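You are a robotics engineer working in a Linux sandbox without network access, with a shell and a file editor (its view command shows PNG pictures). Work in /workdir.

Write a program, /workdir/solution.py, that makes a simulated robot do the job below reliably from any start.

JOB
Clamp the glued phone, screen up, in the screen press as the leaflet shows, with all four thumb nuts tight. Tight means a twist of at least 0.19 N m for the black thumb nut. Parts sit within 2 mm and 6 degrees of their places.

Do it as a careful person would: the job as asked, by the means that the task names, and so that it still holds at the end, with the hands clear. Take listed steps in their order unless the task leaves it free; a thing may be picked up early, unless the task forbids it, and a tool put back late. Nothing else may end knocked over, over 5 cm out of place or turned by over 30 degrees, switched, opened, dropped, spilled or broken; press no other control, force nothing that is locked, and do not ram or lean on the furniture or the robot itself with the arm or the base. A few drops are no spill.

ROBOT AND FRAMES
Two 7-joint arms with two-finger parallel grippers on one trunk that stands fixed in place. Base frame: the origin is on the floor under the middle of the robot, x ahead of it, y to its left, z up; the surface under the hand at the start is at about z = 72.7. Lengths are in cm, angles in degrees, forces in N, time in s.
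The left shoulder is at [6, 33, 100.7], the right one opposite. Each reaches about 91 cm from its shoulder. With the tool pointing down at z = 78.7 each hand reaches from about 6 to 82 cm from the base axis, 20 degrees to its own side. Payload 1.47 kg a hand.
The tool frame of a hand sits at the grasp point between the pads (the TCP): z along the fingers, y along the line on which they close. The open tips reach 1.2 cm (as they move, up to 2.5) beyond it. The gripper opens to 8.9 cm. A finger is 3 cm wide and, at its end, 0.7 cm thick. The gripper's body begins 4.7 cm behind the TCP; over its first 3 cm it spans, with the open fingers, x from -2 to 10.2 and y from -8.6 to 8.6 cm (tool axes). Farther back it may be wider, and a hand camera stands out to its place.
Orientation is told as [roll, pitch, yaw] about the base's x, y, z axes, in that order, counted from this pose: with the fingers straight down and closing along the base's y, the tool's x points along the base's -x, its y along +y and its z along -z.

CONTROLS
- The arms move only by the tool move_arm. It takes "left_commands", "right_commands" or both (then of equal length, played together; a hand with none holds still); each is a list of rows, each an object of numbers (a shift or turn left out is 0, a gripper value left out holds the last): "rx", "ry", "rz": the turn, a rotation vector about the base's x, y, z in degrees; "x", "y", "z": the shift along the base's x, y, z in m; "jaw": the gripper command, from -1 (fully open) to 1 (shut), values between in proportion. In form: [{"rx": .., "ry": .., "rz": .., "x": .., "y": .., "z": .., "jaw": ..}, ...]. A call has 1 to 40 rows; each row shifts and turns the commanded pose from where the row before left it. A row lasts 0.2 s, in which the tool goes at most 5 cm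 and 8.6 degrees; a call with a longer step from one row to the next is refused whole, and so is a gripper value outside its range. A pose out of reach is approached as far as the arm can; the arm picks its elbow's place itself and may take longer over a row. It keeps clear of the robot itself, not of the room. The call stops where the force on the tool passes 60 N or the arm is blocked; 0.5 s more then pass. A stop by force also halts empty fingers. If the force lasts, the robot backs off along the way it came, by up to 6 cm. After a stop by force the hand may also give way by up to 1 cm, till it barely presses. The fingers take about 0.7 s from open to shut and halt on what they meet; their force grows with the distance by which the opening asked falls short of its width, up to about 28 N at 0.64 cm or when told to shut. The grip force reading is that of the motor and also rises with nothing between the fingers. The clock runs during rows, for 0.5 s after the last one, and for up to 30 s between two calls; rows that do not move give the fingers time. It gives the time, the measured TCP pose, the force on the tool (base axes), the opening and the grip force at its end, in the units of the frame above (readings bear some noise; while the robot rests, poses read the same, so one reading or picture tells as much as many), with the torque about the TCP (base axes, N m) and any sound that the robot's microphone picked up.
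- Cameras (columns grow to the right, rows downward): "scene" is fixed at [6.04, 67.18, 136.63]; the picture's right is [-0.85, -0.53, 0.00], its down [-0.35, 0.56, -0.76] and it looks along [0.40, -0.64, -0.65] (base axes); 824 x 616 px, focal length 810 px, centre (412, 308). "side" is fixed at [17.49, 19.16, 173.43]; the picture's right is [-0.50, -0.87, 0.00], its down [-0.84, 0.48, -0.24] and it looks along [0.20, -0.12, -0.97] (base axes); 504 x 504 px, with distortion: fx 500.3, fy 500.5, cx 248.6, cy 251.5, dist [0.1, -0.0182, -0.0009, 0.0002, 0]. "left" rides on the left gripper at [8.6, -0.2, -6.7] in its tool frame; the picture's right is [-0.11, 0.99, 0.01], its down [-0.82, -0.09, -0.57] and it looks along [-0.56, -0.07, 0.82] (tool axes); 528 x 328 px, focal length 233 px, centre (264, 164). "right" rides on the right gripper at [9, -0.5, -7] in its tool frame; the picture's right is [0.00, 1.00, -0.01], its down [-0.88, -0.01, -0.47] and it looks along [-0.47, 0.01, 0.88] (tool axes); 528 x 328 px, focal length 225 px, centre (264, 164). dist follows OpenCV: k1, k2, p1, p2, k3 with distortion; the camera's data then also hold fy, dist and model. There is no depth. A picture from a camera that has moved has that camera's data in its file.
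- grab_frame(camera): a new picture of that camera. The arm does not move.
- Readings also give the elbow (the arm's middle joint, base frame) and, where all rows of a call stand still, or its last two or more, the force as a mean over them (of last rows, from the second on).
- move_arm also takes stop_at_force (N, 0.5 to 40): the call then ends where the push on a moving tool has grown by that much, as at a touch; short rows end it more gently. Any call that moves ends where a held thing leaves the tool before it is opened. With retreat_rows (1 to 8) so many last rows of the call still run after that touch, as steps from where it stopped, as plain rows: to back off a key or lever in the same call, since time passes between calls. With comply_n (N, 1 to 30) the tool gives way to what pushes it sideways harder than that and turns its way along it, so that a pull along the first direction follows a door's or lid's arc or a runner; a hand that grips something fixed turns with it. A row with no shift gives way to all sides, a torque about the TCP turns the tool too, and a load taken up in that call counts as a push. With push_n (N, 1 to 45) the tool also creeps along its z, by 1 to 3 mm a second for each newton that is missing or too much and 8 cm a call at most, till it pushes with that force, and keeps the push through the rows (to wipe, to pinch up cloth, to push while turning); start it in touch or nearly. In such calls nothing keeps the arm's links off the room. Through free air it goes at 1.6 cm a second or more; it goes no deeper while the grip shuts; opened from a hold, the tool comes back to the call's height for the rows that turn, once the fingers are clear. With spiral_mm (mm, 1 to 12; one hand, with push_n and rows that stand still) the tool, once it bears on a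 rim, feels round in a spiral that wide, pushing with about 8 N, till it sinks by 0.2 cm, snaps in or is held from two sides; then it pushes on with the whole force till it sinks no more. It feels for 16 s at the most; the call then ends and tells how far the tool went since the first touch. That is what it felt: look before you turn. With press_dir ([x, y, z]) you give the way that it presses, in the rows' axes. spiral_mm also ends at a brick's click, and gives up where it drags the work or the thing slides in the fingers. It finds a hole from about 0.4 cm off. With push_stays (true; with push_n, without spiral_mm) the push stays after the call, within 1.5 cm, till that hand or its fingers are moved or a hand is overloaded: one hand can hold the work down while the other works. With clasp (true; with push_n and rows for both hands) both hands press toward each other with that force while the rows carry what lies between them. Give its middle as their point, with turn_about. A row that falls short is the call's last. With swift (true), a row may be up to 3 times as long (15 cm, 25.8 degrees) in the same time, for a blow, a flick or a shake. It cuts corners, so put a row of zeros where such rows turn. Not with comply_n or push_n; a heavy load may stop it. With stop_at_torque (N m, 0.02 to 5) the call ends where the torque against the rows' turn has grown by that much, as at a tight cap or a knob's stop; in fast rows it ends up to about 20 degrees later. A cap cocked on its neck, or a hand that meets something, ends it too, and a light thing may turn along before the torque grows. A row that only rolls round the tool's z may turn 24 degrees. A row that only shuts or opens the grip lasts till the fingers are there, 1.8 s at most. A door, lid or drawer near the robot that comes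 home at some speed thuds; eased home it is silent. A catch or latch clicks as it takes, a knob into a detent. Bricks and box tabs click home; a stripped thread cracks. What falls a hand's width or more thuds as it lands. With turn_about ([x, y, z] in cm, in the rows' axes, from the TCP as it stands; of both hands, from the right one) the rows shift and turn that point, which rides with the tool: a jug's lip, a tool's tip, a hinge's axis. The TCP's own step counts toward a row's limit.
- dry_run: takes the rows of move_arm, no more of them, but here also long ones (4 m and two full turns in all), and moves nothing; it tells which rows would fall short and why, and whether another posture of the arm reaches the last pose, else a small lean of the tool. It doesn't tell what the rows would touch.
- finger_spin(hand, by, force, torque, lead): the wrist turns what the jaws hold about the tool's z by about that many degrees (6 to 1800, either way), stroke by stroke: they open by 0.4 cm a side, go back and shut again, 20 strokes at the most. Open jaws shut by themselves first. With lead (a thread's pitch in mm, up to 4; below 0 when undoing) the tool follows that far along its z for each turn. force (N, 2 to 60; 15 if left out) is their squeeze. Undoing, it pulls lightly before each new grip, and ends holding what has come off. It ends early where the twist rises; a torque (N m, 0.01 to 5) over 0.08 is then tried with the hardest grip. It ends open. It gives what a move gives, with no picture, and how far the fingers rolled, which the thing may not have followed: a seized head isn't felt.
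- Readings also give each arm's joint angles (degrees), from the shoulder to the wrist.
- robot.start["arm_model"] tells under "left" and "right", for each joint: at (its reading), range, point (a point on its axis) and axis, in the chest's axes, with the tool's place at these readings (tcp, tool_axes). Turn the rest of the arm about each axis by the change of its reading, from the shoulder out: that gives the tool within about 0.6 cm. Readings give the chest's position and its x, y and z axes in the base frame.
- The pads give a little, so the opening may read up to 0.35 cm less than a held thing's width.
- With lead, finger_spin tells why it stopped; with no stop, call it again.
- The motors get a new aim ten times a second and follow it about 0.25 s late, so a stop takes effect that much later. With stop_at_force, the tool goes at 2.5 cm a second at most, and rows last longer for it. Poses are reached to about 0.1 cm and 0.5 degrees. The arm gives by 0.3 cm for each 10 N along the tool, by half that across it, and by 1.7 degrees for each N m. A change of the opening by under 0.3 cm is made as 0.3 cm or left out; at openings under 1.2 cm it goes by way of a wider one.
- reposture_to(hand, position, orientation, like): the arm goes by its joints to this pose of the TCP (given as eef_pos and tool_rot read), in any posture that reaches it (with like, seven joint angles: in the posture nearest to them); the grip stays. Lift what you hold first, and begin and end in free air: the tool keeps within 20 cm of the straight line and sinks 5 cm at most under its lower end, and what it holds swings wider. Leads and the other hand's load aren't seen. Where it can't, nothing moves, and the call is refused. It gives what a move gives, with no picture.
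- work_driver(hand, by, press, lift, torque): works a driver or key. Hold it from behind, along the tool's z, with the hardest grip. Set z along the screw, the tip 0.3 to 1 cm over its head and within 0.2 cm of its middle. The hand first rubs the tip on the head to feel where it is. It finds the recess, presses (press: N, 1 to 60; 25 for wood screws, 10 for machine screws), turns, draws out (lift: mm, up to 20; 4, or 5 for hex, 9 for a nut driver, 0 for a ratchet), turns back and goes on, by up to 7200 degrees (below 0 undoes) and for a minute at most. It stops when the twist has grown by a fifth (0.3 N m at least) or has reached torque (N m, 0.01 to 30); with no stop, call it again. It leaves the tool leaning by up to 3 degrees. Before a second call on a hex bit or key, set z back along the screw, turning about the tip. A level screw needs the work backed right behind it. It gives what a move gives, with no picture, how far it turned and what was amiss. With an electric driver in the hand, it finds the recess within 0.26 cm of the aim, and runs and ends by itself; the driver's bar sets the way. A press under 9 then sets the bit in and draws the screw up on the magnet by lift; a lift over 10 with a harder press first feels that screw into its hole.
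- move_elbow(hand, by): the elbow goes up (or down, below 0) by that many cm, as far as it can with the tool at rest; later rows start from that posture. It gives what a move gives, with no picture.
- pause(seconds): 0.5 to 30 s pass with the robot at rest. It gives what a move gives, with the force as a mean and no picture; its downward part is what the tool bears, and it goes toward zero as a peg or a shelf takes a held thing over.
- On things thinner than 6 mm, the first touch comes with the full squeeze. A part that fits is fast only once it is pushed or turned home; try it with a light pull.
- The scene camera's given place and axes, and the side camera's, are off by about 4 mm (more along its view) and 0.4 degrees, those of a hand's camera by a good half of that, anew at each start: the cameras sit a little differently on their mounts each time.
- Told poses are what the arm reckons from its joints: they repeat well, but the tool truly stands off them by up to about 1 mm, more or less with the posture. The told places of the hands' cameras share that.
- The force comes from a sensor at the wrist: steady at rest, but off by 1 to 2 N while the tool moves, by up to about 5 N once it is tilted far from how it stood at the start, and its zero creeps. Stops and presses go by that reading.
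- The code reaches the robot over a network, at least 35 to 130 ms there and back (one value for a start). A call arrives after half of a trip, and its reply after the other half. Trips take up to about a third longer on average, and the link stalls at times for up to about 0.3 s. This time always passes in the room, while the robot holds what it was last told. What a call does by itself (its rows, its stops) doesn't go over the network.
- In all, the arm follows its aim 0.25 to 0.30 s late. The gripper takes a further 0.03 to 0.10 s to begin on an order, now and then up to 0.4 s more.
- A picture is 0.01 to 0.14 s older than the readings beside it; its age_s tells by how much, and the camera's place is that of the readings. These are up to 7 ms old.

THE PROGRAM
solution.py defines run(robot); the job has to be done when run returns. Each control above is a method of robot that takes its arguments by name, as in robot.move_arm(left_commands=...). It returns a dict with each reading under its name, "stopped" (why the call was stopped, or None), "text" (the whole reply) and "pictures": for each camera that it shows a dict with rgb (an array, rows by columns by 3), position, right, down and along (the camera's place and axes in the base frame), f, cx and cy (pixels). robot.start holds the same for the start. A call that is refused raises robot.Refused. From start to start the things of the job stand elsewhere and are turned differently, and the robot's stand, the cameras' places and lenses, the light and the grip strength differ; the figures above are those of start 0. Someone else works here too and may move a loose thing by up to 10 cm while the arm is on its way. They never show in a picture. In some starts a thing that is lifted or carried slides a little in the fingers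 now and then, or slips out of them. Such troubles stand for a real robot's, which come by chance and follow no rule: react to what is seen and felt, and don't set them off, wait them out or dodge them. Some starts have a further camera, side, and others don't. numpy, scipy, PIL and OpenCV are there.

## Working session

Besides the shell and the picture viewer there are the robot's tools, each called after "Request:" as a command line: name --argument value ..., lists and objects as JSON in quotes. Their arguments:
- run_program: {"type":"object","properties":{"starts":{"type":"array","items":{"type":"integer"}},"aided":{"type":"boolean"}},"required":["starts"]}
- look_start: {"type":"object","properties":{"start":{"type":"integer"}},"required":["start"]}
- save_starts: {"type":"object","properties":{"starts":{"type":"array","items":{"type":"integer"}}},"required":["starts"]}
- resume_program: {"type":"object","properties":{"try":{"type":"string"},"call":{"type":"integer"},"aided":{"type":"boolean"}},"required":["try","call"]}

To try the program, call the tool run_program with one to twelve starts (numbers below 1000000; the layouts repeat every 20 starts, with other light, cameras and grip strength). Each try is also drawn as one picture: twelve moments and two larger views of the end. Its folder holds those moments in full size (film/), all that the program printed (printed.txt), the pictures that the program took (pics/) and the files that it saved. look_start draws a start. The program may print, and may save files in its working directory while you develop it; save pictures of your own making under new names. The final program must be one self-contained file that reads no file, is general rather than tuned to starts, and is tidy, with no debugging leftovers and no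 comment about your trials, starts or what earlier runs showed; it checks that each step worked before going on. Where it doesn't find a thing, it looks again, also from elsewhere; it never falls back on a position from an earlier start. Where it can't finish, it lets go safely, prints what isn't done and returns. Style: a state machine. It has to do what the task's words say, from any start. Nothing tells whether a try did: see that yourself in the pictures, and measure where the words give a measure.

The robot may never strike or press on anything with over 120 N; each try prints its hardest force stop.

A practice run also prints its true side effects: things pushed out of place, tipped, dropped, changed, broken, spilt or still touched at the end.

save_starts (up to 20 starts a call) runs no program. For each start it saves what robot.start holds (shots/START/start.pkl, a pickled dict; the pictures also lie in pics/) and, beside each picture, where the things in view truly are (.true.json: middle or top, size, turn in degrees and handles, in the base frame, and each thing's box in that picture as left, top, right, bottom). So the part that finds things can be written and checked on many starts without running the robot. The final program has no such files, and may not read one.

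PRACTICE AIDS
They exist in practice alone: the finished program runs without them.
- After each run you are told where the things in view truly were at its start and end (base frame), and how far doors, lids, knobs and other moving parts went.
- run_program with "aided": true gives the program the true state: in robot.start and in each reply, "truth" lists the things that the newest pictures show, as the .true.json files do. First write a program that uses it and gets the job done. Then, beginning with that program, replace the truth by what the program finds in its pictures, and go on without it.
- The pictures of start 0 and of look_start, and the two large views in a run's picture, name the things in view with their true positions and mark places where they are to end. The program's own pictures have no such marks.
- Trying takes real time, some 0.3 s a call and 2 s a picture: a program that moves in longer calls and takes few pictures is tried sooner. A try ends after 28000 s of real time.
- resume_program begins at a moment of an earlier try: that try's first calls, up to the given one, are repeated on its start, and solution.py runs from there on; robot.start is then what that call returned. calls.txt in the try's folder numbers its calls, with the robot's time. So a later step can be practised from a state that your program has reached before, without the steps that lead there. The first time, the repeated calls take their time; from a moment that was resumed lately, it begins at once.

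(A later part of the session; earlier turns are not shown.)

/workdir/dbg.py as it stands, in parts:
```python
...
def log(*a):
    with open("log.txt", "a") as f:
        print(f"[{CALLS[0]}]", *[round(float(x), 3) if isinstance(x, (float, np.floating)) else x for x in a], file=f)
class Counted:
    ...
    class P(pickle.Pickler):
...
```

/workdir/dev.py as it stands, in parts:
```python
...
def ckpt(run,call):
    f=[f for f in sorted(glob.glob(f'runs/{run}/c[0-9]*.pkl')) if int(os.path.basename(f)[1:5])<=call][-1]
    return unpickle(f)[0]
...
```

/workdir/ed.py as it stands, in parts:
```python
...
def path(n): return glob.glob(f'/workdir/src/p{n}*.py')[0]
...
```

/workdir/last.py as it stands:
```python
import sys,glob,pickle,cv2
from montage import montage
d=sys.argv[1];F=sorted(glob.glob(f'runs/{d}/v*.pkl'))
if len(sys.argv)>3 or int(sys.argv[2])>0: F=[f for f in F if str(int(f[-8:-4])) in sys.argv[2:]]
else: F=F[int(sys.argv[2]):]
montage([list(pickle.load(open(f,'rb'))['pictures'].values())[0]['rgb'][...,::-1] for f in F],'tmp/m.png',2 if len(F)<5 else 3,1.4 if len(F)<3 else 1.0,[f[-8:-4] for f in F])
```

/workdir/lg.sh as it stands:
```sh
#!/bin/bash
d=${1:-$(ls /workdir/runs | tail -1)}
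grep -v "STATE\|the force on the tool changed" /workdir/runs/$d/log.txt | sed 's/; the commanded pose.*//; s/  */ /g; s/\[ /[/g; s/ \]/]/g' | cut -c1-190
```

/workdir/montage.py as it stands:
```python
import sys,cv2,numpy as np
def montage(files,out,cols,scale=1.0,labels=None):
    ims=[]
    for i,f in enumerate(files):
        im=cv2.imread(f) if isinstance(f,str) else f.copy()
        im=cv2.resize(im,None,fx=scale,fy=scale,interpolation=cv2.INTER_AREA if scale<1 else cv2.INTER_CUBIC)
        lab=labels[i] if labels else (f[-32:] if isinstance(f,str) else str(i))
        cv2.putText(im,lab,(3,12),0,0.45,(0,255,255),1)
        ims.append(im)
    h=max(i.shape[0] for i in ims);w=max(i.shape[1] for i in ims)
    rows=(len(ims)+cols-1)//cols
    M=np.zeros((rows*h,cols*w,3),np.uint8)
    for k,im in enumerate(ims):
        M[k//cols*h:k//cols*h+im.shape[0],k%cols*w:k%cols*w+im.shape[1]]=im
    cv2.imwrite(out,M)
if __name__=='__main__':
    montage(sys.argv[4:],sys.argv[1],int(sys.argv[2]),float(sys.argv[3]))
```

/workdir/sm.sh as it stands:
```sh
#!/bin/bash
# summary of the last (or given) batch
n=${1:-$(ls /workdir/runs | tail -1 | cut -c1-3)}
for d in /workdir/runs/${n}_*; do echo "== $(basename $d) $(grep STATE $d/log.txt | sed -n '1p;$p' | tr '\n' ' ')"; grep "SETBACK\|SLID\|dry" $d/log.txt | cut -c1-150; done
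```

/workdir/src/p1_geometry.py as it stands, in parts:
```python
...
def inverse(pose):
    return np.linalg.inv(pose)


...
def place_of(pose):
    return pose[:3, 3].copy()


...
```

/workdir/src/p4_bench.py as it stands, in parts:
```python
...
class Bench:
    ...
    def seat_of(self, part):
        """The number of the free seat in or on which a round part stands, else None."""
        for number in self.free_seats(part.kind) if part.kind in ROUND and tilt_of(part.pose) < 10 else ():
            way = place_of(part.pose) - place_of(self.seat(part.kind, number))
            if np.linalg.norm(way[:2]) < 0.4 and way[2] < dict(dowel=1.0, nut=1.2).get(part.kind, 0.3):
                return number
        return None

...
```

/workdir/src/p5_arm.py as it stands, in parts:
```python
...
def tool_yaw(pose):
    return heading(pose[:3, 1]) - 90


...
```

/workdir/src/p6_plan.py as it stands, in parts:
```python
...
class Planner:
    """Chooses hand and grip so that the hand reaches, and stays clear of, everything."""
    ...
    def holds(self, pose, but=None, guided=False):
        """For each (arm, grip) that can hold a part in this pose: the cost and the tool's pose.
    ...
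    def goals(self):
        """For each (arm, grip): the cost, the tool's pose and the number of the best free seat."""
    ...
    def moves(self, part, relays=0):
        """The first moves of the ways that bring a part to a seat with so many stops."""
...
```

```bash
cd /workdir && cat src/p2_models.py
```

```text
# ---------------------------------------------------------------- models

class Shape:
    """Upright blocks and posts with marks on them: their edges and their surface."""

    def __init__(self):
        # An edge sample: point, step along the edge, normals of both faces, and the
        # height of the side face where the edge shows against that face too.
        self.edges = np.zeros((0, 13))
        self.solids = np.zeros((0, 8))  # middle, half sizes, whether round, whether clear
        self.cloud = np.zeros((0, 3))

    def _edge(self, points, steps, face, side, rim=0.0):
        columns = [np.broadcast_to(c, points.shape) for c in (points, steps, face, side)]
        self.edges = np.vstack([self.edges, np.c_[np.hstack(columns), [rim] * len(points)]])

    def line(self, a, b, face=Z, side=Z, rim=0.0, step=0.25):
        a, b = np.array(a, float), np.array(b, float)
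        count = int(np.clip(np.linalg.norm(b - a) / step, 3, 100))
        points = a + np.outer(np.arange(count) + 0.5, b - a) / count
        self._edge(points, (b - a) / count, face, side, rim)
        return self

    def ring(self, x, y, z, radius, face=Z, outline=False, rim=0.0):
        out = compass(int(12 + 20 * radius))
        steps = np.cross(Z, out) * 2 * np.pi * radius / len(out)
        self._edge([x, y, z] + out * radius, steps, face, out if outline else face, rim)
        return self

    def frame(self, x, y, z, hx, hy, corner=0.1, face=Z, outline=False, rim=0.0):
        for out, far, half in ((X, hx, hy), (-X, hx, hy), (Y, hy, hx), (-Y, hy, hx)):
            middle, along = [x, y, z] + out * far, np.cross(Z, out) * (half - corner)
            self.line(middle - along, middle + along, face, out if outline else face, rim)
        return self

    def block(self, x, y, hx, hy, low, high, corner=0.1, rim=False, clear=False):
        self.frame(x, y, high, hx, hy, corner, Z, True, rim * (high - low))
        self.frame(x, y, low, hx, hy, corner, -Z, True)
        if high - low > 1.5:
            for a, b in CORNERS:
                foot = np.array([x + a * (hx - 0.04), y + b * (hy - 0.04), low + 0.2])
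                self.line(foot, foot + Z * (high - low - 0.4), a * X, b * Y)
        solid = [x, y, (low + high) / 2, hx, hy, (high - low) / 2, False, clear]
        self.solids = np.vstack([self.solids, solid])
        xs, ys = spread(-hx, hx, 0.5), spread(-hy, hy, 0.5)
        points = np.vstack([lattice(xs, [-hy, hy], [low, high]),
                            lattice([-hx, hx], ys, [low, high]),
                            lattice(xs[2:-1:2], ys[2:-1:2], [low, high])])
        self.cloud = np.vstack([self.cloud, points + [x, y, 0]])
        return self

    def post(self, x, y, radius, low, high, chamfer=0.0, rim=False):
        self.ring(x, y, high - chamfer, radius, Z, True, rim * (high - low))
        self.ring(x, y, low + chamfer, radius, -Z, True)
        solid = [x, y, (low + high) / 2, radius, radius, (high - low) / 2 - chamfer, True, False]
        self.solids = np.vstack([self.solids, solid])
        out = compass(int(6 + 10 * radius)) * radius
        self.cloud = np.vstack([self.cloud] + [out + [x, y, z] for z in spread(low, high, 1)])
        return self

    def add(self, other, offset=(0, 0, 0), scale=1.0):
        edges, solids = other.edges.copy(), other.solids.copy()
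        for rows in (edges, solids):
            rows[:, :6] *= np.resize(scale, 6)
            rows[:, :3] += offset
        self.edges = np.vstack([self.edges, edges])
        self.solids = np.vstack([self.solids, solids])
        self.cloud = np.vstack([self.cloud, other.cloud * scale + offset])
        return self

    def scaled(self, scale):
        return Shape().add(self, scale=scale)

    @property
    def middle(self):
        return (self.cloud.min(0) + self.cloud.max(0)) / 2

    def hides(self, points, eye, grow=-0.01):
        """Which of the points the shape covers, seen from the eye."""
        hidden = np.zeros(len(points), bool)
        ray = eye - points + 1e-9
        for solid in self.solids[self.solids[:, 7] == 0]:
            start, half = points - solid[:3], solid[3:6] + grow
            a, b = (-half - start) / ray, (half - start) / ray
            enter = np.maximum(np.minimum(a, b).max(1), 0)
            leave = np.minimum(np.maximum(a, b).min(1), 1)
            if solid[6]:
                square = (ray[:, :2] ** 2).sum(1)
                nearest = -(start[:, :2] * ray[:, :2]).sum(1) / square
                chord = nearest ** 2 - ((start[:, :2] ** 2).sum(1) - half[0] ** 2) / square
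                chord = np.sqrt(np.maximum(chord, 0))
                enter = np.maximum(enter, nearest - chord)
                leave = np.minimum(leave, nearest + chord)
            hidden |= enter < leave
        return hidden

    def edges_from(self, eye, focal):
        """Points and steps of the edges that a camera at the eye sees."""
        edges = self.edges
        look = eye - edges[:, :3]
        face, side = (look * edges[:, 6:9]).sum(1), (look * edges[:, 9:12]).sum(1)
        mark = (edges[:, 6:9] == edges[:, 9:12]).all(1)
        apart = edges[:, 12] * side * focal / (look ** 2).sum(1) > 3
        seen = [edges[(face * side < 0) | ((face > 0) & (mark | apart)), :6]]
        for x, y, z, radius, _, half in self.solids[self.solids[:, 6] > 0, :6]:
            toward = (eye - [x, y, z]) * [1, 1, 0]
            cosine = radius / max(np.linalg.norm(toward), 1e-6)
            count = int(2 * half / 0.15)
            if cosine < 0.9 and count:
                heights = np.outer(((np.arange(count) + 0.5) * 2 / count - 1) * half, Z)
                for sine in np.sqrt(1 - cosine ** 2) * np.array([-1, 1]):
                    out = cosine * unit(toward) + sine * np.cross(Z, unit(toward))
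                    seen.append(np.c_[[x, y, z] + radius * out + heights, [Z * 0.15] * count])
        seen = np.vstack(seen)
        return seen[~self.hides(seen[:, :3], eye)]


# The kit at scale 1. Its frame: the middle of the press's top face, x toward the leaflet.
CORNERS = ((1, 1), (-1, -1), (1, -1), (-1, 1))
STUDS = [(5.63 * a, 4.66 * b) for a, b in CORNERS]
HOLES = [(6.99, 0.0), (-6.99, 0.0)]
HOLE_DEPTH = 0.89
THREAD, PITCH = 0.82, 0.125  # a nut slides down its stud till it is THREAD above the washer
TABLE_GUESS = 72.7  # the height of the table that the job tells; pictures refine it
STUD_TOP, TRAY_TOP, TABLE_TOP = 4.64, -1.335, -2.09
TRAY = (-2.385, 0.12, 14.39, 33.96)  # middle and half sizes, as for those below
PRESS = (0.0, 0.0, 8.925, 6.395)
LABEL = (11.1, 27.0, 0.8, 6.1)
RISERS = [(1.05, 12.6, 5.8, 1.92), (2.0, 21.6, 4.62, 1.92), (1.05, 30.1, 5.8, 1.92),
          (3.65, -16.5, 4.35, 3.35)]
RISER_TOP = -0.56
PEG_ROW = (-10.45, -16.42, -22.39, -28.36)
WASHER_PEGS = [(-7.8, y) for y in PEG_ROW]
SLEEVE_PEGS = [(-12.0, y) for y in (10.5, 15.85, 21.2, 26.5)]
SOCKETS = [(-13.1, 3.8), (-13.1, -3.8)]
LEAFLET_HALF, LEAFLET_HEIGHT, LEAFLET_LEAN = 20.5, 30.0, 28.0
HEIGHTS = dict(dowel=2.62, mould=0.47, phone=0.76, pad=0.57, sleeve=1.87, plate=0.76,
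               washer=0.4, nut=1.45)


def press_shape():
    shape = Shape().block(*PRESS, TRAY_TOP + 0.1, 0, rim=True)
    for x, y in STUDS:
        shape.post(x, y, 0.38, -0.1, STUD_TOP, chamfer=0.08).ring(x, y, STUD_TOP, 0.275)
    for x, y in HOLES:
        shape.ring(x, y, 0, 0.405)
    return shape


def tray_shape():
    return Shape().block(*TRAY, TABLE_TOP, TRAY_TOP, rim=True)


def holders_shape():
    """The pegs, sockets and risers that are fixed on the tray."""
    shape = Shape()
    for x, y in WASHER_PEGS:
        shape.post(x, y, 0.7, TRAY_TOP, RISER_TOP).post(x, y, 0.33, RISER_TOP, -0.15)
    for y in PEG_ROW:
        shape.post(-13.35, y, 0.3, TRAY_TOP, -0.4)
    for x, y in SLEEVE_PEGS:
        shape.post(x, y, 0.33, TRAY_TOP, -0.2)
    for x, y in SOCKETS:
        shape.post(x, y, 0.8, TRAY_TOP, -0.5)
    for riser in RISERS:
        shape.block(*riser, TRAY_TOP, RISER_TOP)
    return shape


def leaflet_shape():
    """The leaning card; its origin is the middle of its lower edge."""
    up = turned(Y * LEAFLET_LEAN)[:3, 2]
    front, across = np.cross(up, Y), Y * LEAFLET_HALF
    shape = Shape().line(-across, across, front, front)
    for foot in (-across, across):
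        shape.line(foot, foot + up * LEAFLET_HEIGHT, front, front)
    grid = lattice(spread(0, LEAFLET_HEIGHT, 1.5), spread(-LEAFLET_HALF, LEAFLET_HALF, 1.5))
    shape.cloud = grid @ [up, Y]
    return shape


def part_shape(kind):
    """A part; its origin is the middle of its underside, x its long axis."""
    shape, top = Shape(), HEIGHTS[kind]
    if kind == "dowel":
        shape.post(0, 0, 0.375, 0, top, chamfer=0.08)
    elif kind == "sleeve":
        shape.post(0, 0, 0.85, 0, top, rim=True).ring(0, 0, top, 0.43).ring(0, 0, 0, 0.43, -Z)
    elif kind == "washer":
        shape.post(0, 0, 1.045, 0, top, rim=True).ring(0, 0, top, 0.445)
    elif kind == "nut":
        shape.post(0, 0, 1.4, 0.5, top).post(0, 0, 0.8, 0, 0.5)
        shape.ring(0, 0, top, 0.38).ring(0, 0, top, 0.61)
    elif kind == "phone":
        shape.block(0, 0, 5.87, 2.78, 0, top, corner=0.7, rim=True)
        shape.frame(-0.204, 0, top, 4.835, 2.506)  # the screen; the earpiece is toward +x
    elif kind == "plate":
        shape.block(0, 0, 7.35, 6.1, 0, top, corner=0.6, clear=True)
        shape.block(0, 0, 2.86, 0.71, top, 2.85)
    elif kind == "pad":
        shape.block(0, 0, 7.92, 2.7, 0, top, corner=0.7)
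    elif kind == "mould":
        shape.block(0, 0, 7.92, 2.8, 0, top, corner=0.7)
        for a, b in CORNERS:
            shape.block(4.25 * a, 3.02 * b, 0.68, 0.18, 0, 0.76)
        for a in (-1, 1):
            shape.block(6.1 * a, 0, 0.15, 2.1, top, 0.76)
    if kind in ("mould", "pad"):
        for x, y in HOLES:
            shape.ring(x, y, top, 0.45 if kind == "pad" else 0.425)
    return shape


def tip_reach(width):
    """How far the fingertips reach beyond the TCP at an opening."""
    return np.sqrt(5.37 ** 2 - (width / 2 - 0.927) ** 2) - 2.896


def finger_outline(width):
    """The fingers' edges that the hand's camera sees against the room, in the tool frame."""
    shape = Shape()
    for a, b in (((-1.368, 0.017, -3.2), (-1.368, 0.017, -0.5)),
                 ((-1.1, 0.017, 0), (1.0, 0.017, 0)),
                 ((1.577, 0.27, 0), (1.577, 0.52, 0)),
                 ((1.7, 0.693, -0.4), (1.7, 0.693, -1.3)),
                 ((0.894, 1.391, -2.0), (0.894, 1.391, -3.1))):
        for side in (-1, 1):
            ends = (np.array([a, b]) + [0, width / 2, tip_reach(width)]) * [1, side, 1]
            shape.line(*ends, X, X, step=0.1)
    return shape


def finger_boxes(width, play=0.0):
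    """Fingers and knuckles in the tool frame (middles, half sizes), as they open by play."""
    gap, tip = width / 2, tip_reach(width)
    return np.array([(0, side * (gap + hy + play / 4), tip - back, hx, hy + play / 4, hz)
                     for side in (-1, 1) for back, hx, hy, hz in (
                         (0.8, 1.55, 0.35, 0.8), (2.7, 1.6, 0.5, 1.1),
                         (4.9, 1.7, 1.4, 1.1), (7.5, 1.7, 2.3, 1.5))])


def finger_shape(width):
    shape = Shape()
    shape.solids = np.pad(finger_boxes(width), ((0, 0), (0, 2)))
    return shape


SKIN = 0.16  # fingertips touch a surface when pictures put them this far above it
HAND_BOXES = np.array([(8.9, 0, -6.9, 1.8, 2.2, 1.2),  # camera
                       (8.0, 0, -11.0, 4.3, 2.2, 3.5),  # its back and bracket
                       (0, 0, -7.5, 3.2, 5.8, 2.5),  # housing
                       (0, 0, -20.0, 4.4, 6.2, 10.0),  # wrist
                       (-5.4, 0, -12.6, 1.7, 2.2, 2.7)])  # box on the housing's back
```

```bash
cd /workdir && cat > t21.py <<'E'
from dev import *
job=ckpt('034_start7',131);B=job.bench;P=Planner(B,job.arms,'dowel')
p=[p for p in B.loose if p.kind=='dowel'][0]
print(place_of(inverse(B.base)@p.pose),B.seat_of(p),place_of(B.kit),B.scale)
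H=P.holds(p.pose,p);G=P.goals()
print(len(H),len(G))
for (a,g),(c,t) in H.items(): print(a.name,g.cost,round(c,1),round(tool_yaw(t)%360),round(np.degrees(np.arcsin(t[2,0]))))
print()
for (a,g),(c,t,n) in G.items(): print(a.name,g.cost,round(c,1),round(tool_yaw(t)%360),round(np.degrees(np.arcsin(t[2,0]))))
for n in range(3):
    M=P.moves(p,n);print(n,len(M))
E
python t21.py; python last.py 034_start7 -3; grep -n "" runs/034_start7/calls.txt | sed -n '128,135p' | cut -c1-200
```

```text
[6.55 1.05 0.  ] None [42.86  3.54 75.75] 1.0059662083299687
16 0
left 0.0 0.0 137 0
right 0.0 0.1 257 0
left 1.0 0.0 152 0
right 1.0 0.0 242 0
left 0.6666666666666666 0.1 122 10
right 0.6666666666666666 0.0 227 10
left 1.6666666666666665 0.1 122 10
right 1.6666666666666665 0.0 227 10
left 1.3333333333333333 0.4 197 20
right 1.3333333333333333 0.4 272 20
left 2.333333333333333 0.4 197 20
right 2.333333333333333 0.3 182 20
left 2.0 0.7 197 30
right 2.0 0.6 272 30
left 3.0 0.7 197 30
right 3.0 0.6 272 30

0 0
1 0
2 0
128:128 265.9 s move_arm
129:129 265.9 s grab_frame
130:130 268.5 s move_arm
131:131 268.6 s grab_frame
132:132 284.5 s move_arm
133:133 285.7 s move_arm
134:134 287.7 s move_arm
135:135 287.8 s grab_frame
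```

```bash
cd /workdir && ./lg.sh 034_start4 | grep -n -B14 -A3 "SETBACK" | grep -v "stock" | cut -c1-170 | head -120
```

```text
53-[150] held [0.03 0. 0.04] [-0.04 -0.22 -0.29] 0.853 [0.01 0. 0.06] [-0.04 -0.22 -0.3] 0.852
54-[150] press [0.09 0.1 0.] [-0.07 0.1 0.02] 0.945 413
55-[153] held [0. 0.01 0.01] [-0.14 -0. -0.03] 0.866 [-0.01 0.01 0.01] [-0.15 -0.01 -0.02] 0.868
56-[153] press [0. -0.01 0.] [-0.1 0.24 -0.01] 0.955 779
57-[160] entry [-0.02 -0.02 1.32] [-0.25 -0.31 0.02] depth 1.725 [0.4 -0.3 0.1] 321.6
58-[161] sunk [-0.03 -0.04 -0.09] [-0.28 -0.02 0.02] depth 1.725 [1.8 -0.2 2.8] 324.9
59-[166] press [0.01 0.03 0.] [-0.06 -0.06 -0.01] 0.957 930
60-[166] check mould [-0.04 -0.03 0.] [-0.02 0.26 -0.18] 0.949 330.3
61-[167] MOVE phone left 1.745 relays 0 [67.2 21.69 74.21] yaw/lean [200. 0. 7. 0.] seat 0
62-[169] seen [-0.05 0. 0.] 0.0 [0.96 0.77] [-0. -0. 0.] 0.917
63-[171] seen [0.02 -0.01 0.] 0.0 [0.98 0.87] [0.01 -0. 0.] 0.99
64-[173] down [-0.05 -0.01 0.]
65-[174] grip 0.087 22.3 [-0.1 0.4 2.3]
66-[175] stop: stopped in row 5 (left hand): the held thing left the tool
67:[175] SETBACK the phone did not come up 
68-[194] again [-0.07 0.04 0.] 0.362 0.835 0
--
162-[423] held [0.01 -0.02 0.03] [0.07 -0.07 -0.01] 0.971 [0.07 -0.02 0.06] [0.04 -0.41 0.08] 0.908
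163-[423] press [0.14 0.21 0.] [-0.1 0.16 0.48] 0.885 716
164-[426] held [0.02 -0.02 0.01] [0.35 0.07 0.06] 0.882 [0.04 -0.02 -0.01] [0.36 0.07 0.06] 0.883
165-[426] press [-0.04 -0.03 0.] [-0.22 0.36 0.02] 0.803 728
166-[429] entry [-0.02 0. 1.75] [0.52 0.07 -0.09] depth 2.826 [0.3 0.1 -1.8] 773.5
167-[430] sunk [0.04 0.03 -0.02] [0.52 0.07 -0.09] depth 2.826 [-0.1 0.1 3.] 777.1
168-[435] press [0.03 0. 0.] [-0.12 0.03 -0.06] 0.804 751
169-[435] check plate [0.05 -0.03 0.] [0.1 0.03 -0.01] 0.945 783.2
170-[436] MOVE washer right 1.773 relays 0 [61.67 -23.08 74.03] yaw/lean [217. 0. 203. 0.] seat 1
171-[438] seen [-0. 0.03 0.] 0.0 [0.94 0.72] [0. 0. 0.] 0.873
172-[440] seen [0.05 0. 0.] 0.0 [0.94 0.61] [0.04 0.01 0.] 0.738
173-[442] down [-0.01 -0.09 0.04]
174-[443] grip -0.093 22.0 [-0.6 -0.3 2.2]
175-[444] stop: stopped in row 5 (right hand): the held thing left the tool
176:[444] SETBACK the washer did not come up 
177-[463] again [-0.13 -0.1 0.] -0.008 0.755 0
--
199-[500] press [0.03 -0.2 0.] [0.64 0.74 -0.09] 0.769 630
200-[503] held [0. -0. 0.04] [-0.04 0.3 -0.] 0.924 [-0.12 -0.01 0.17] [-0.03 0.78 0.] 0.919
201-[503] press [-0.23 0.03 0.] [0.42 0.06 0.96] 0.76 538
202-[505] entry [0.02 0.03 2.] [0.3 0.11 -0.] depth 2.011 [0.5 0.1 2.9] 905.7
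203-[507] stop: stopped in row 3 (right hand): it sank and bears again, or is held from two sides
204-[507] spiral [0.23 0.27 0.01] [0.2 -0.1 -0.] depth 2.011 [0.4 -0.2 0.7] 909.5
205-[511] press [0.19 -0.01 0.] [0.68 0.75 -0.92] 0.78 603
206-[511] check washer [0.02 0.31 0.] [-0.17 0.19 0.] 0.787 913.8
207-[513] press [0.05 0.23 0.] [0.15 0.02 -0.4] 0.772 643
208-[513] check washer [-0.04 0.07 0.] [-0.14 -0.1 -0.] 0.867 915.5
209-[514] MOVE washer right 3.461 relays 0 [60.06 -10.93 74.03] yaw/lean [262. 10. 203. 10.] seat 2
210-[516] seen [-0.01 0.15 0.] 0.0 [0.94 0.75] [0. 0. 0.] 0.871
211-[518] seen [0.02 -0. 0.] 0.0 [0.91 0.75] [0.01 0.01 0.] 0.83
212-[520] down [-0. 0.01 0.08]
213:[521] SETBACK the fingers did not get the washer 
214-[540] again [-0.17 -0.16 0.] -0.123 0.735 0
--
218-[543] seen [-0.06 -0.2 0.] 0.0 [0.96 0.75] [0. -0. 0.] 0.908
219-[545] seen [-0.02 -0. 0.] 0.0 [0.95 0.74] [-0.01 -0.01 0.] 0.898
220-[547] down [0.02 -0.01 0.01]
221-[548] grip -0.013 22.0 [0.6 0.1 0.6]
222-[551] held [-0.01 -0.01 0.] [-0.01 0.08 0.] 0.937 [-0.1 -0.01 0.09] [-0.02 0.17 0.02] 0.933
223-[551] press [-0.3 -0.39 0.] [0.24 -0.03 -0.46] 0.805 536
224-[554] held [-0.01 -0. 0.01] [-0.04 0.04 -0.] 0.957 [-0.12 -0.01 0.11] [-0.04 -0.44 0.] 0.942
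225-[554] press [-0. -0.02 0.] [0.4 -0.2 -0.02] 0.873 613
226-[559] entry [0. -0.01 1.96] [0.22 0.02 0.] depth 2.011 [0.3 0.1 3.1] 995.8
227-[561] stop: stopped in row 3 (left hand): the held thing left the tool
228-[561] spiral [-0.07 0.36 0.88] [0.45 0.57 -0.] depth 2.011 [0.4 0. 0.5] 998.9
229-[562] sunk [0.03 0.33 0.23] [0.24 0.33 0.08] depth 2.011 [0.7 0.8 5.2] 1001.9
230-[566] press [0.03 -0.01 0.] [0.28 0.02 -0.02] 0.843 554
231-[566] check washer [0.19 0.03 0.] [0.07 -0.04 0.] 0.859 1006.6
232:[566] SETBACK no washer is to be seen 
233-[585] again [0.17 0.19 0.] 0.471 0.743 0
236:[585] SETBACK no washer is to be seen 
237-[604] again [0.1 0.18 0.] 0.206 0.683 0
240:[604] SETBACK no washer is to be seen 
241-[623] again [0.28 0.22 0.] 0.405 0.766 0
244:[623] SETBACK no washer is to be seen 
```

```bash
cd /workdir && ./lg.sh 034_start4 | sed -n '1,12p;176,245p' | cut -c1-190; python last.py 034_start4 438 440 500 503 511 516 518 551 554
```

```text
[13] mount left [0.08 0.03 -0.25] [0.02 -0.01 0.08] 0.934
[22] mount right [-0.09 -0.01 0.1] [0.08 0.09 -0.12] 0.963
[22] bench [66.64 0.66 74.45] 7.191 1.018
[26] touch left [0.07 0.08 -0.05] -200.0 0.0
[32] bench [66.68 0.46 74.4] 6.968 1.02 0.983
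[49] again [-0.08 0.15 0.] 0.3 0.858 0
[49] stock mould [64.97 12.65 74.06] t0 q0.69
[49] stock phone [67.2 21.69 74.21] t0 q0.76
[49] stock pad [63.92 31.16 74.12] t0 q0.98
[49] stock nut [51.1 -3.99 73.77] t0 q0.95 [61.36 -34.19 73.77] t0 q0.93 [54.45 -33.41 73.77] t0 q0.92 [51.18 -22.08 73.14] t11 q0.90
[49] stock plate [72.55 -16.47 74.21] t0 q0.84
[49] stock sleeve [50.26 0.96 73.99] t0 q0.97 [77.35 11.98 73.99] t0 q0.88 [47.53 5.02 73.22] t0 q0.80 [47.49 13.12 73.43] t0 q0.65
[444] SETBACK the washer did not come up 
[463] again [-0.13 -0.1 0.] -0.008 0.755 0
[463] stock nut [51.12 -3.99 73.77] t0 q0.95 [51.2 -22.06 73.14] t11 q0.87 [54.41 -33.41 73.77] t0 q0.81 [61.33 -34.16 73.77] t0 q0.80
[463] stock washer [60.83 -17.1 74.03] t0 q0.75 [60.06 -10.93 74.03] t0 q0.67 [62.47 -29.15 74.03] t0 q0.56
[465] MOVE washer right 1.792 relays 0 [60.83 -17.1 74.03] yaw/lean [217. 0. 203. 0.] seat 1
[467] seen [0. 0.1 0.] 0.0 [0.97 0.75] [0. 0. 0.] 0.927
[469] seen [0.04 0. 0.] 0.0 [0.96 0.67] [0.03 0.01 0.] 0.861
[471] down [0.01 0.01 -0.04]
[472] grip -0.013 22.1 [0.4 0.1 -0.2]
[475] held [0.01 0.03 0.07] [0.01 0.37 -0.] 0.945 [-0.19 0.02 0.29] [-0. 0.25 -0.02] 0.962
[475] press [0.08 0.02 0.] [-0.58 -0.01 0.57] 0.842 478
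[478] held [0.01 -0.03 0.06] [0.01 0.34 0.] 0.94 [-0.16 -0.02 0.24] [0.04 0.32 0.02] 0.955
[478] press [-0.05 0.04 0.] [-0.57 0.03 -0.18] 0.874 440
[484] entry [0.04 -0.01 0.79] [-0.01 -0.22 0.] depth 2.011 [-0.1 0.2 0.1] 871.2
[485] sunk [0.09 0.04 0.01] [0.06 -0.41 -0.] depth 2.011 [-1.4 -1.1 6.] 874.0
[489] press [0.03 -0.02 0.] [-0.45 0.05 0.05] 0.928 444
[489] check washer [0.01 0.02 0.] [0.21 -0.15 -0.] 0.797 878.7
[490] MOVE washer right 1.817 relays 0 [62.47 -29.15 74.03] yaw/lean [202. 0. 218. 0.] seat 3
[492] seen [0.02 0.01 0.] 0.0 [0.86 0.69] [0. 0. 0.] 0.71
[494] seen [0.03 -0.01 0.] 0.0 [0.92 0.62] [0.03 0. 0.] 0.765
[496] down [-0.01 0.01 -0.06]
[497] grip -0.123 18.9 [0.3 -0.1 -0.1]
[500] held [0.01 0.04 0.04] [-0.12 0.25 -0.] 0.9 [-0.08 0.04 0.14] [-0.17 0.65 -0.02] 0.901
[500] press [0.03 -0.2 0.] [0.64 0.74 -0.09] 0.769 630
[503] held [0. -0. 0.04] [-0.04 0.3 -0.] 0.924 [-0.12 -0.01 0.17] [-0.03 0.78 0.] 0.919
[503] press [-0.23 0.03 0.] [0.42 0.06 0.96] 0.76 538
[505] entry [0.02 0.03 2.] [0.3 0.11 -0.] depth 2.011 [0.5 0.1 2.9] 905.7
[507] stop: stopped in row 3 (right hand): it sank and bears again, or is held from two sides
[507] spiral [0.23 0.27 0.01] [0.2 -0.1 -0.] depth 2.011 [0.4 -0.2 0.7] 909.5
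[511] press [0.19 -0.01 0.] [0.68 0.75 -0.92] 0.78 603
[511] check washer [0.02 0.31 0.] [-0.17 0.19 0.] 0.787 913.8
[513] press [0.05 0.23 0.] [0.15 0.02 -0.4] 0.772 643
[513] check washer [-0.04 0.07 0.] [-0.14 -0.1 -0.] 0.867 915.5
[514] MOVE washer right 3.461 relays 0 [60.06 -10.93 74.03] yaw/lean [262. 10. 203. 10.] seat 2
[516] seen [-0.01 0.15 0.] 0.0 [0.94 0.75] [0. 0. 0.] 0.871
[518] seen [0.02 -0. 0.] 0.0 [0.91 0.75] [0.01 0.01 0.] 0.83
[520] down [-0. 0.01 0.08]
[521] SETBACK the fingers did not get the washer 
[540] again [-0.17 -0.16 0.] -0.123 0.735 0
[540] stock nut [51.13 -3.98 73.77] t0 q0.96 [51.21 -22.05 73.14] t11 q0.90 [54.42 -33.41 73.77] t0 q0.83 [61.33 -34.15 73.77] t0 q0.83
[540] stock washer [60.01 -10.96 74.03] t0 q0.69
[541] MOVE washer left 3.077 relays 0 [60.01 -10.96 74.03] yaw/lean [112. 10. 158. 10.] seat 0
[543] seen [-0.06 -0.2 0.] 0.0 [0.96 0.75] [0. -0. 0.] 0.908
[545] seen [-0.02 -0. 0.] 0.0 [0.95 0.74] [-0.01 -0.01 0.] 0.898
[547] down [0.02 -0.01 0.01]
[548] grip -0.013 22.0 [0.6 0.1 0.6]
[551] held [-0.01 -0.01 0.] [-0.01 0.08 0.] 0.937 [-0.1 -0.01 0.09] [-0.02 0.17 0.02] 0.933
[551] press [-0.3 -0.39 0.] [0.24 -0.03 -0.46] 0.805 536
[554] held [-0.01 -0. 0.01] [-0.04 0.04 -0.] 0.957 [-0.12 -0.01 0.11] [-0.04 -0.44 0.] 0.942
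[554] press [-0. -0.02 0.] [0.4 -0.2 -0.02] 0.873 613
[559] entry [0. -0.01 1.96] [0.22 0.02 0.] depth 2.011 [0.3 0.1 3.1] 995.8
[561] stop: stopped in row 3 (left hand): the held thing left the tool
[561] spiral [-0.07 0.36 0.88] [0.45 0.57 -0.] depth 2.011 [0.4 0. 0.5] 998.9
[562] sunk [0.03 0.33 0.23] [0.24 0.33 0.08] depth 2.011 [0.7 0.8 5.2] 1001.9
[566] press [0.03 -0.01 0.] [0.28 0.02 -0.02] 0.843 554
[566] check washer [0.19 0.03 0.] [0.07 -0.04 0.] 0.859 1006.6
[566] SETBACK no washer is to be seen 
[585] again [0.17 0.19 0.] 0.471 0.743 0
[585] stock nut [51.14 -4. 73.77] t0 q0.95 [51.21 -22.06 73.15] t11 q0.87 [61.34 -34.15 73.77] t0 q0.79 [54.44 -33.39 73.77] t0 q0.77
[585] stock washer
[585] SETBACK no washer is to be seen 
[604] again [0.1 0.18 0.] 0.206 0.683 0
[604] stock nut [54.47 -33.41 73.77] t0 q1.00 [61.38 -34.19 73.77] t0 q0.99 [51.08 -3.97 73.77] t0 q0.95 [51.13 -22.06 73.13] t10 q0.88
[604] stock washer
[604] SETBACK no washer is to be seen 
[623] again [0.28 0.22 0.] 0.405 0.766 0
[623] stock nut [51.13 -3.99 73.77] t0 q0.96 [61.42 -34.16 73.77] t0 q0.95 [54.46 -33.42 73.77] t0 q0.91 [51.18 -22.07 73.14] t10 q0.89
[623] stock washer
[623] SETBACK no washer is to be seen 
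```

View /workdir/tmp/m.png

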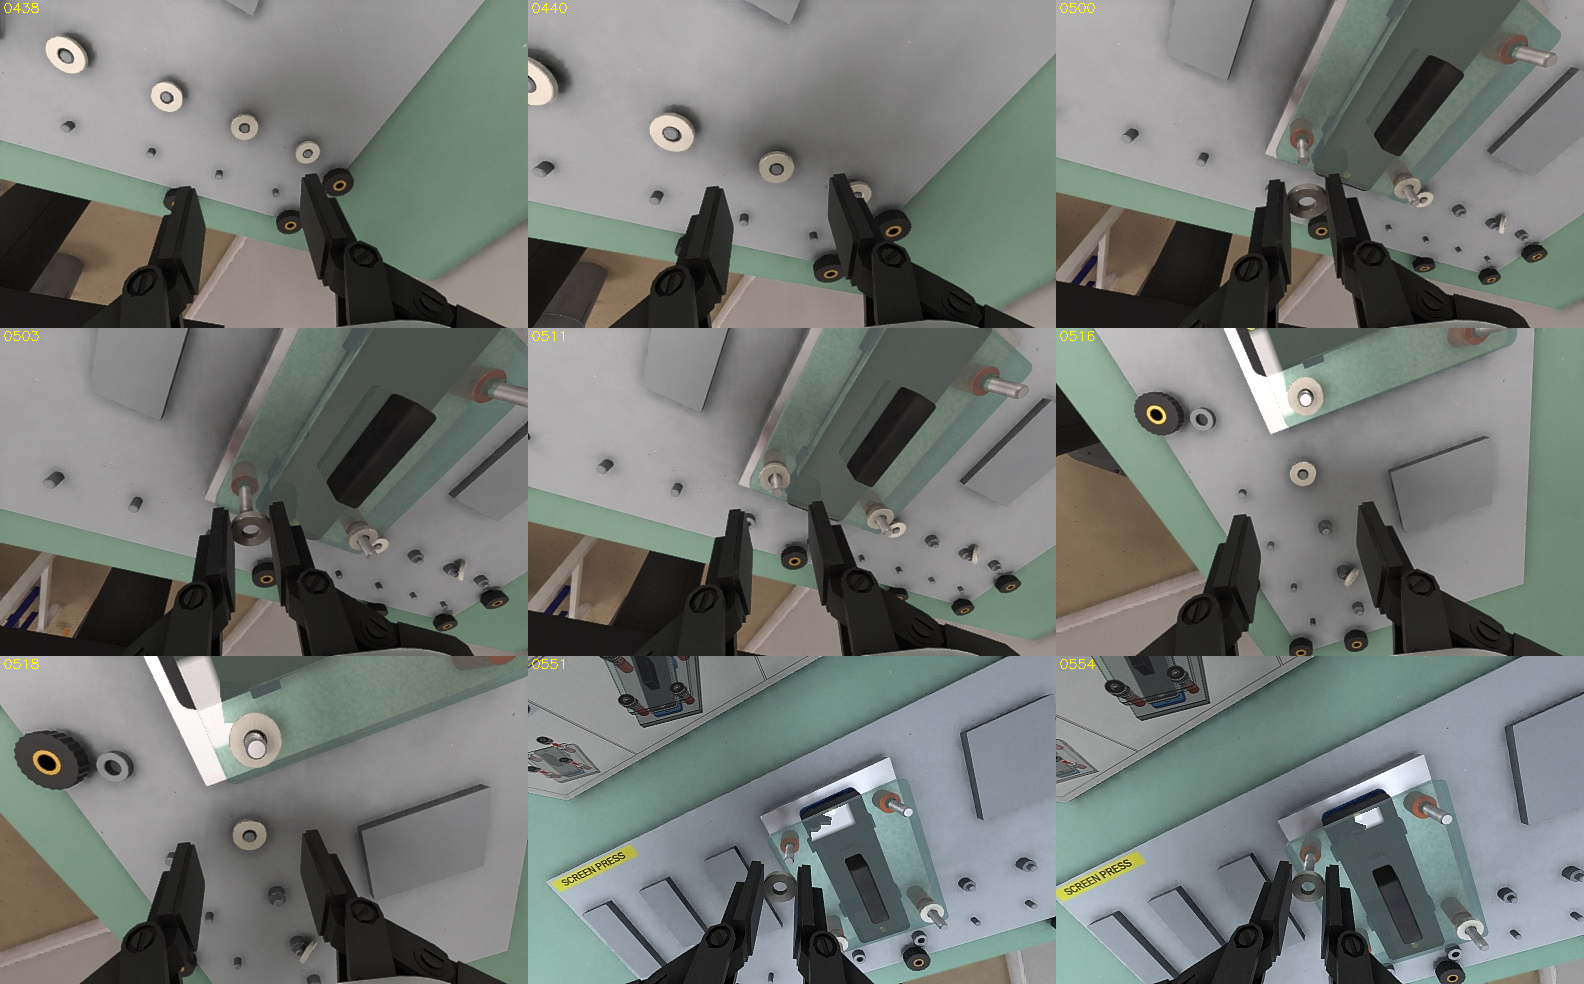

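```bash
cd /workdir && for d in runs/0[23]*; do python - $d <<'E'
import sys,re,os
d=sys.argv[1]
if os.path.exists(d+'/log.txt'):
    mv='';st='';n=0
    for l in open(d+'/log.txt'):
        if 'MOVE' in l: mv=l.split()[2];n+=1
        if 'STATE' in l: st=l.split()[2]
        if ('left the tool' in l and 'SETBACK' not in l) or 'SLID' in l or 'has left' in l: print(d[5:],n,mv,st,l.strip()[:60])
E
done; ./sm.sh 034
```

```text
031_start13 2 dowel INSERT [108] SLID
031_start17 2 dowel INSERT [106] SLID
032_start17 3 mould INSERT [205] SLID
032_start17 10 plate INSERT [413] SLID
032_start2 1 dowel INSERT [64] SLID
032_start3 10 sleeve INSERT [304] SLID
032_start6 11 sleeve INSERT [490] SLID
034_start1 1 dowel INSERT [61] SLID
034_start10 13 washer INSERT [442] SLID
034_start12 2 dowel INSERT [126] SLID
034_start4 4 phone PICK [175]   stop: stopped in row 5 (left hand): the held thing l
034_start4 12 washer PICK [444]   stop: stopped in row 5 (right hand): the held thing 
034_start4 16 washer INSERT [561]   stop: stopped in row 3 (left hand): the held thing l
034_start5 16 washer INSERT [533]   stop: stopped in row 8 (right hand): the held thing 
034_start5 17 washer INSERT [563]   stop: stopped in row 13 (right hand): the held thing
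034_start7 2 dowel INSERT [112]   stop: stopped in row 28 (left hand): the held thing 
034_start8 2 dowel SET_ASIDE [106] SLID
034_start9 2 dowel INSERT [123] SLID
== 034_start1 [0] STATE SURVEY 0.0 23:15:59 [1103] STATE FINISH 2336.7 00:32:03 
[61] SLID
[87] SETBACK the dowel is not home 
[171] SETBACK stopped in row 15 (right hand): the arm was blocked; the commanded pose is now the measured one 
[208] SETBACK stopped in row 20 (right hand): the force on the tool changed by as much as was asked; the commanded pose now lies on the row's line, as
[380] SETBACK the fingers did not get the pad 
[923] SETBACK no nut is to be seen 
[942] SETBACK no nut is to be seen 
== 034_start10 [0] STATE SURVEY 0.0 23:16:50 [859] STATE FINISH 1654.5 23:59:10 
[254] SETBACK the sleeve is not where it was seen 
[442] SLID
[456] SETBACK the washer did not go down 
[473] SETBACK the washer did not go down 
== 034_start12 [0] STATE SURVEY 0.0 23:16:25 [1116] STATE FINISH 1946.9 00:32:44 
[22] SETBACK the press or its leaflet is not to be seen 
[126] SLID
[397] SETBACK no sleeve is to be seen 
[416] SETBACK no sleeve is to be seen 
[555] SETBACK the washer is not where it was seen 
== 034_start13 [0] STATE SURVEY 0.0 23:16:55 [810] STATE FINISH 1587.6 00:02:20 
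[452] SETBACK no washer is to be seen 
== 034_start14 [0] STATE SURVEY 0.0 23:15:59 [1061] STATE FINISH 2008.0 00:21:08 
[227] SETBACK the pad did not come up 
[700] SETBACK stopped in row 13 (right hand): the arm was blocked; the commanded pose is now the measured one 
== 034_start16 [0] STATE SURVEY 0.0 23:16:00 [923] STATE FINISH 1782.1 00:09:33 
[576] SETBACK the nut is not where it was seen 
== 034_start19 [0] STATE SURVEY 0.0 23:16:00 [893] STATE FINISH 1813.8 00:10:42 
[217] SETBACK the fingers did not get the pad 
[236] SETBACK no pad is to be seen 
[316] SETBACK the sleeve is not where it was seen 
== 034_start4 [0] STATE SURVEY 0.0 23:16:51 [623] STATE FINISH 1097.6 23:37:29 
[175] SETBACK the phone did not come up 
[444] SETBACK the washer did not come up 
[521] SETBACK the fingers did not get the washer 
[566] SETBACK no washer is to be seen 
[585] SETBACK no washer is to be seen 
[604] SETBACK no washer is to be seen 
[623] SETBACK no washer is to be seen 
== 034_start5 [0] STATE SURVEY 0.0 23:16:26 [912] STATE FINISH 1779.6 00:05:20 
[256] SETBACK the pad did not go down 
[259] SETBACK the pad is not seen in the fingers 
[533] SETBACK stopped in row 8 (right hand): the held thing left the tool; the commanded pose is now the measured one 
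[563] SETBACK stopped in row 13 (right hand): the held thing left the tool; the commanded pose is now the measured one 
== 034_start7 [0] STATE SURVEY 0.0 23:16:26 [169] STATE FINISH 351.9 23:23:20 
[112] SETBACK stopped in row 28 (left hand): the held thing left the tool; the commanded pose is now the measured one 
[131] SETBACK no dowel is within reach 
[150] SETBACK no dowel is within reach 
[169] SETBACK no dowel is within reach 
== 034_start8 [0] STATE SURVEY 0.0 23:16:27 [847] STATE FINISH 1647.6 23:58:34 
[106] SLID
[224] SETBACK the pad did not come up 
[287] SETBACK the sleeve is not where it was seen 
== 034_start9 [0] STATE SURVEY 0.0 23:16:56 [479] STATE FINISH 986.4 23:34:34 
[92] SETBACK no dowel is to be seen 
[123] SLID
[137] SETBACK the dowel is not home 
[413] SETBACK the hand fell short 
[435] SETBACK the hand fell short 
[457] SETBACK the hand fell short 
[479] SETBACK the hand fell short 
```

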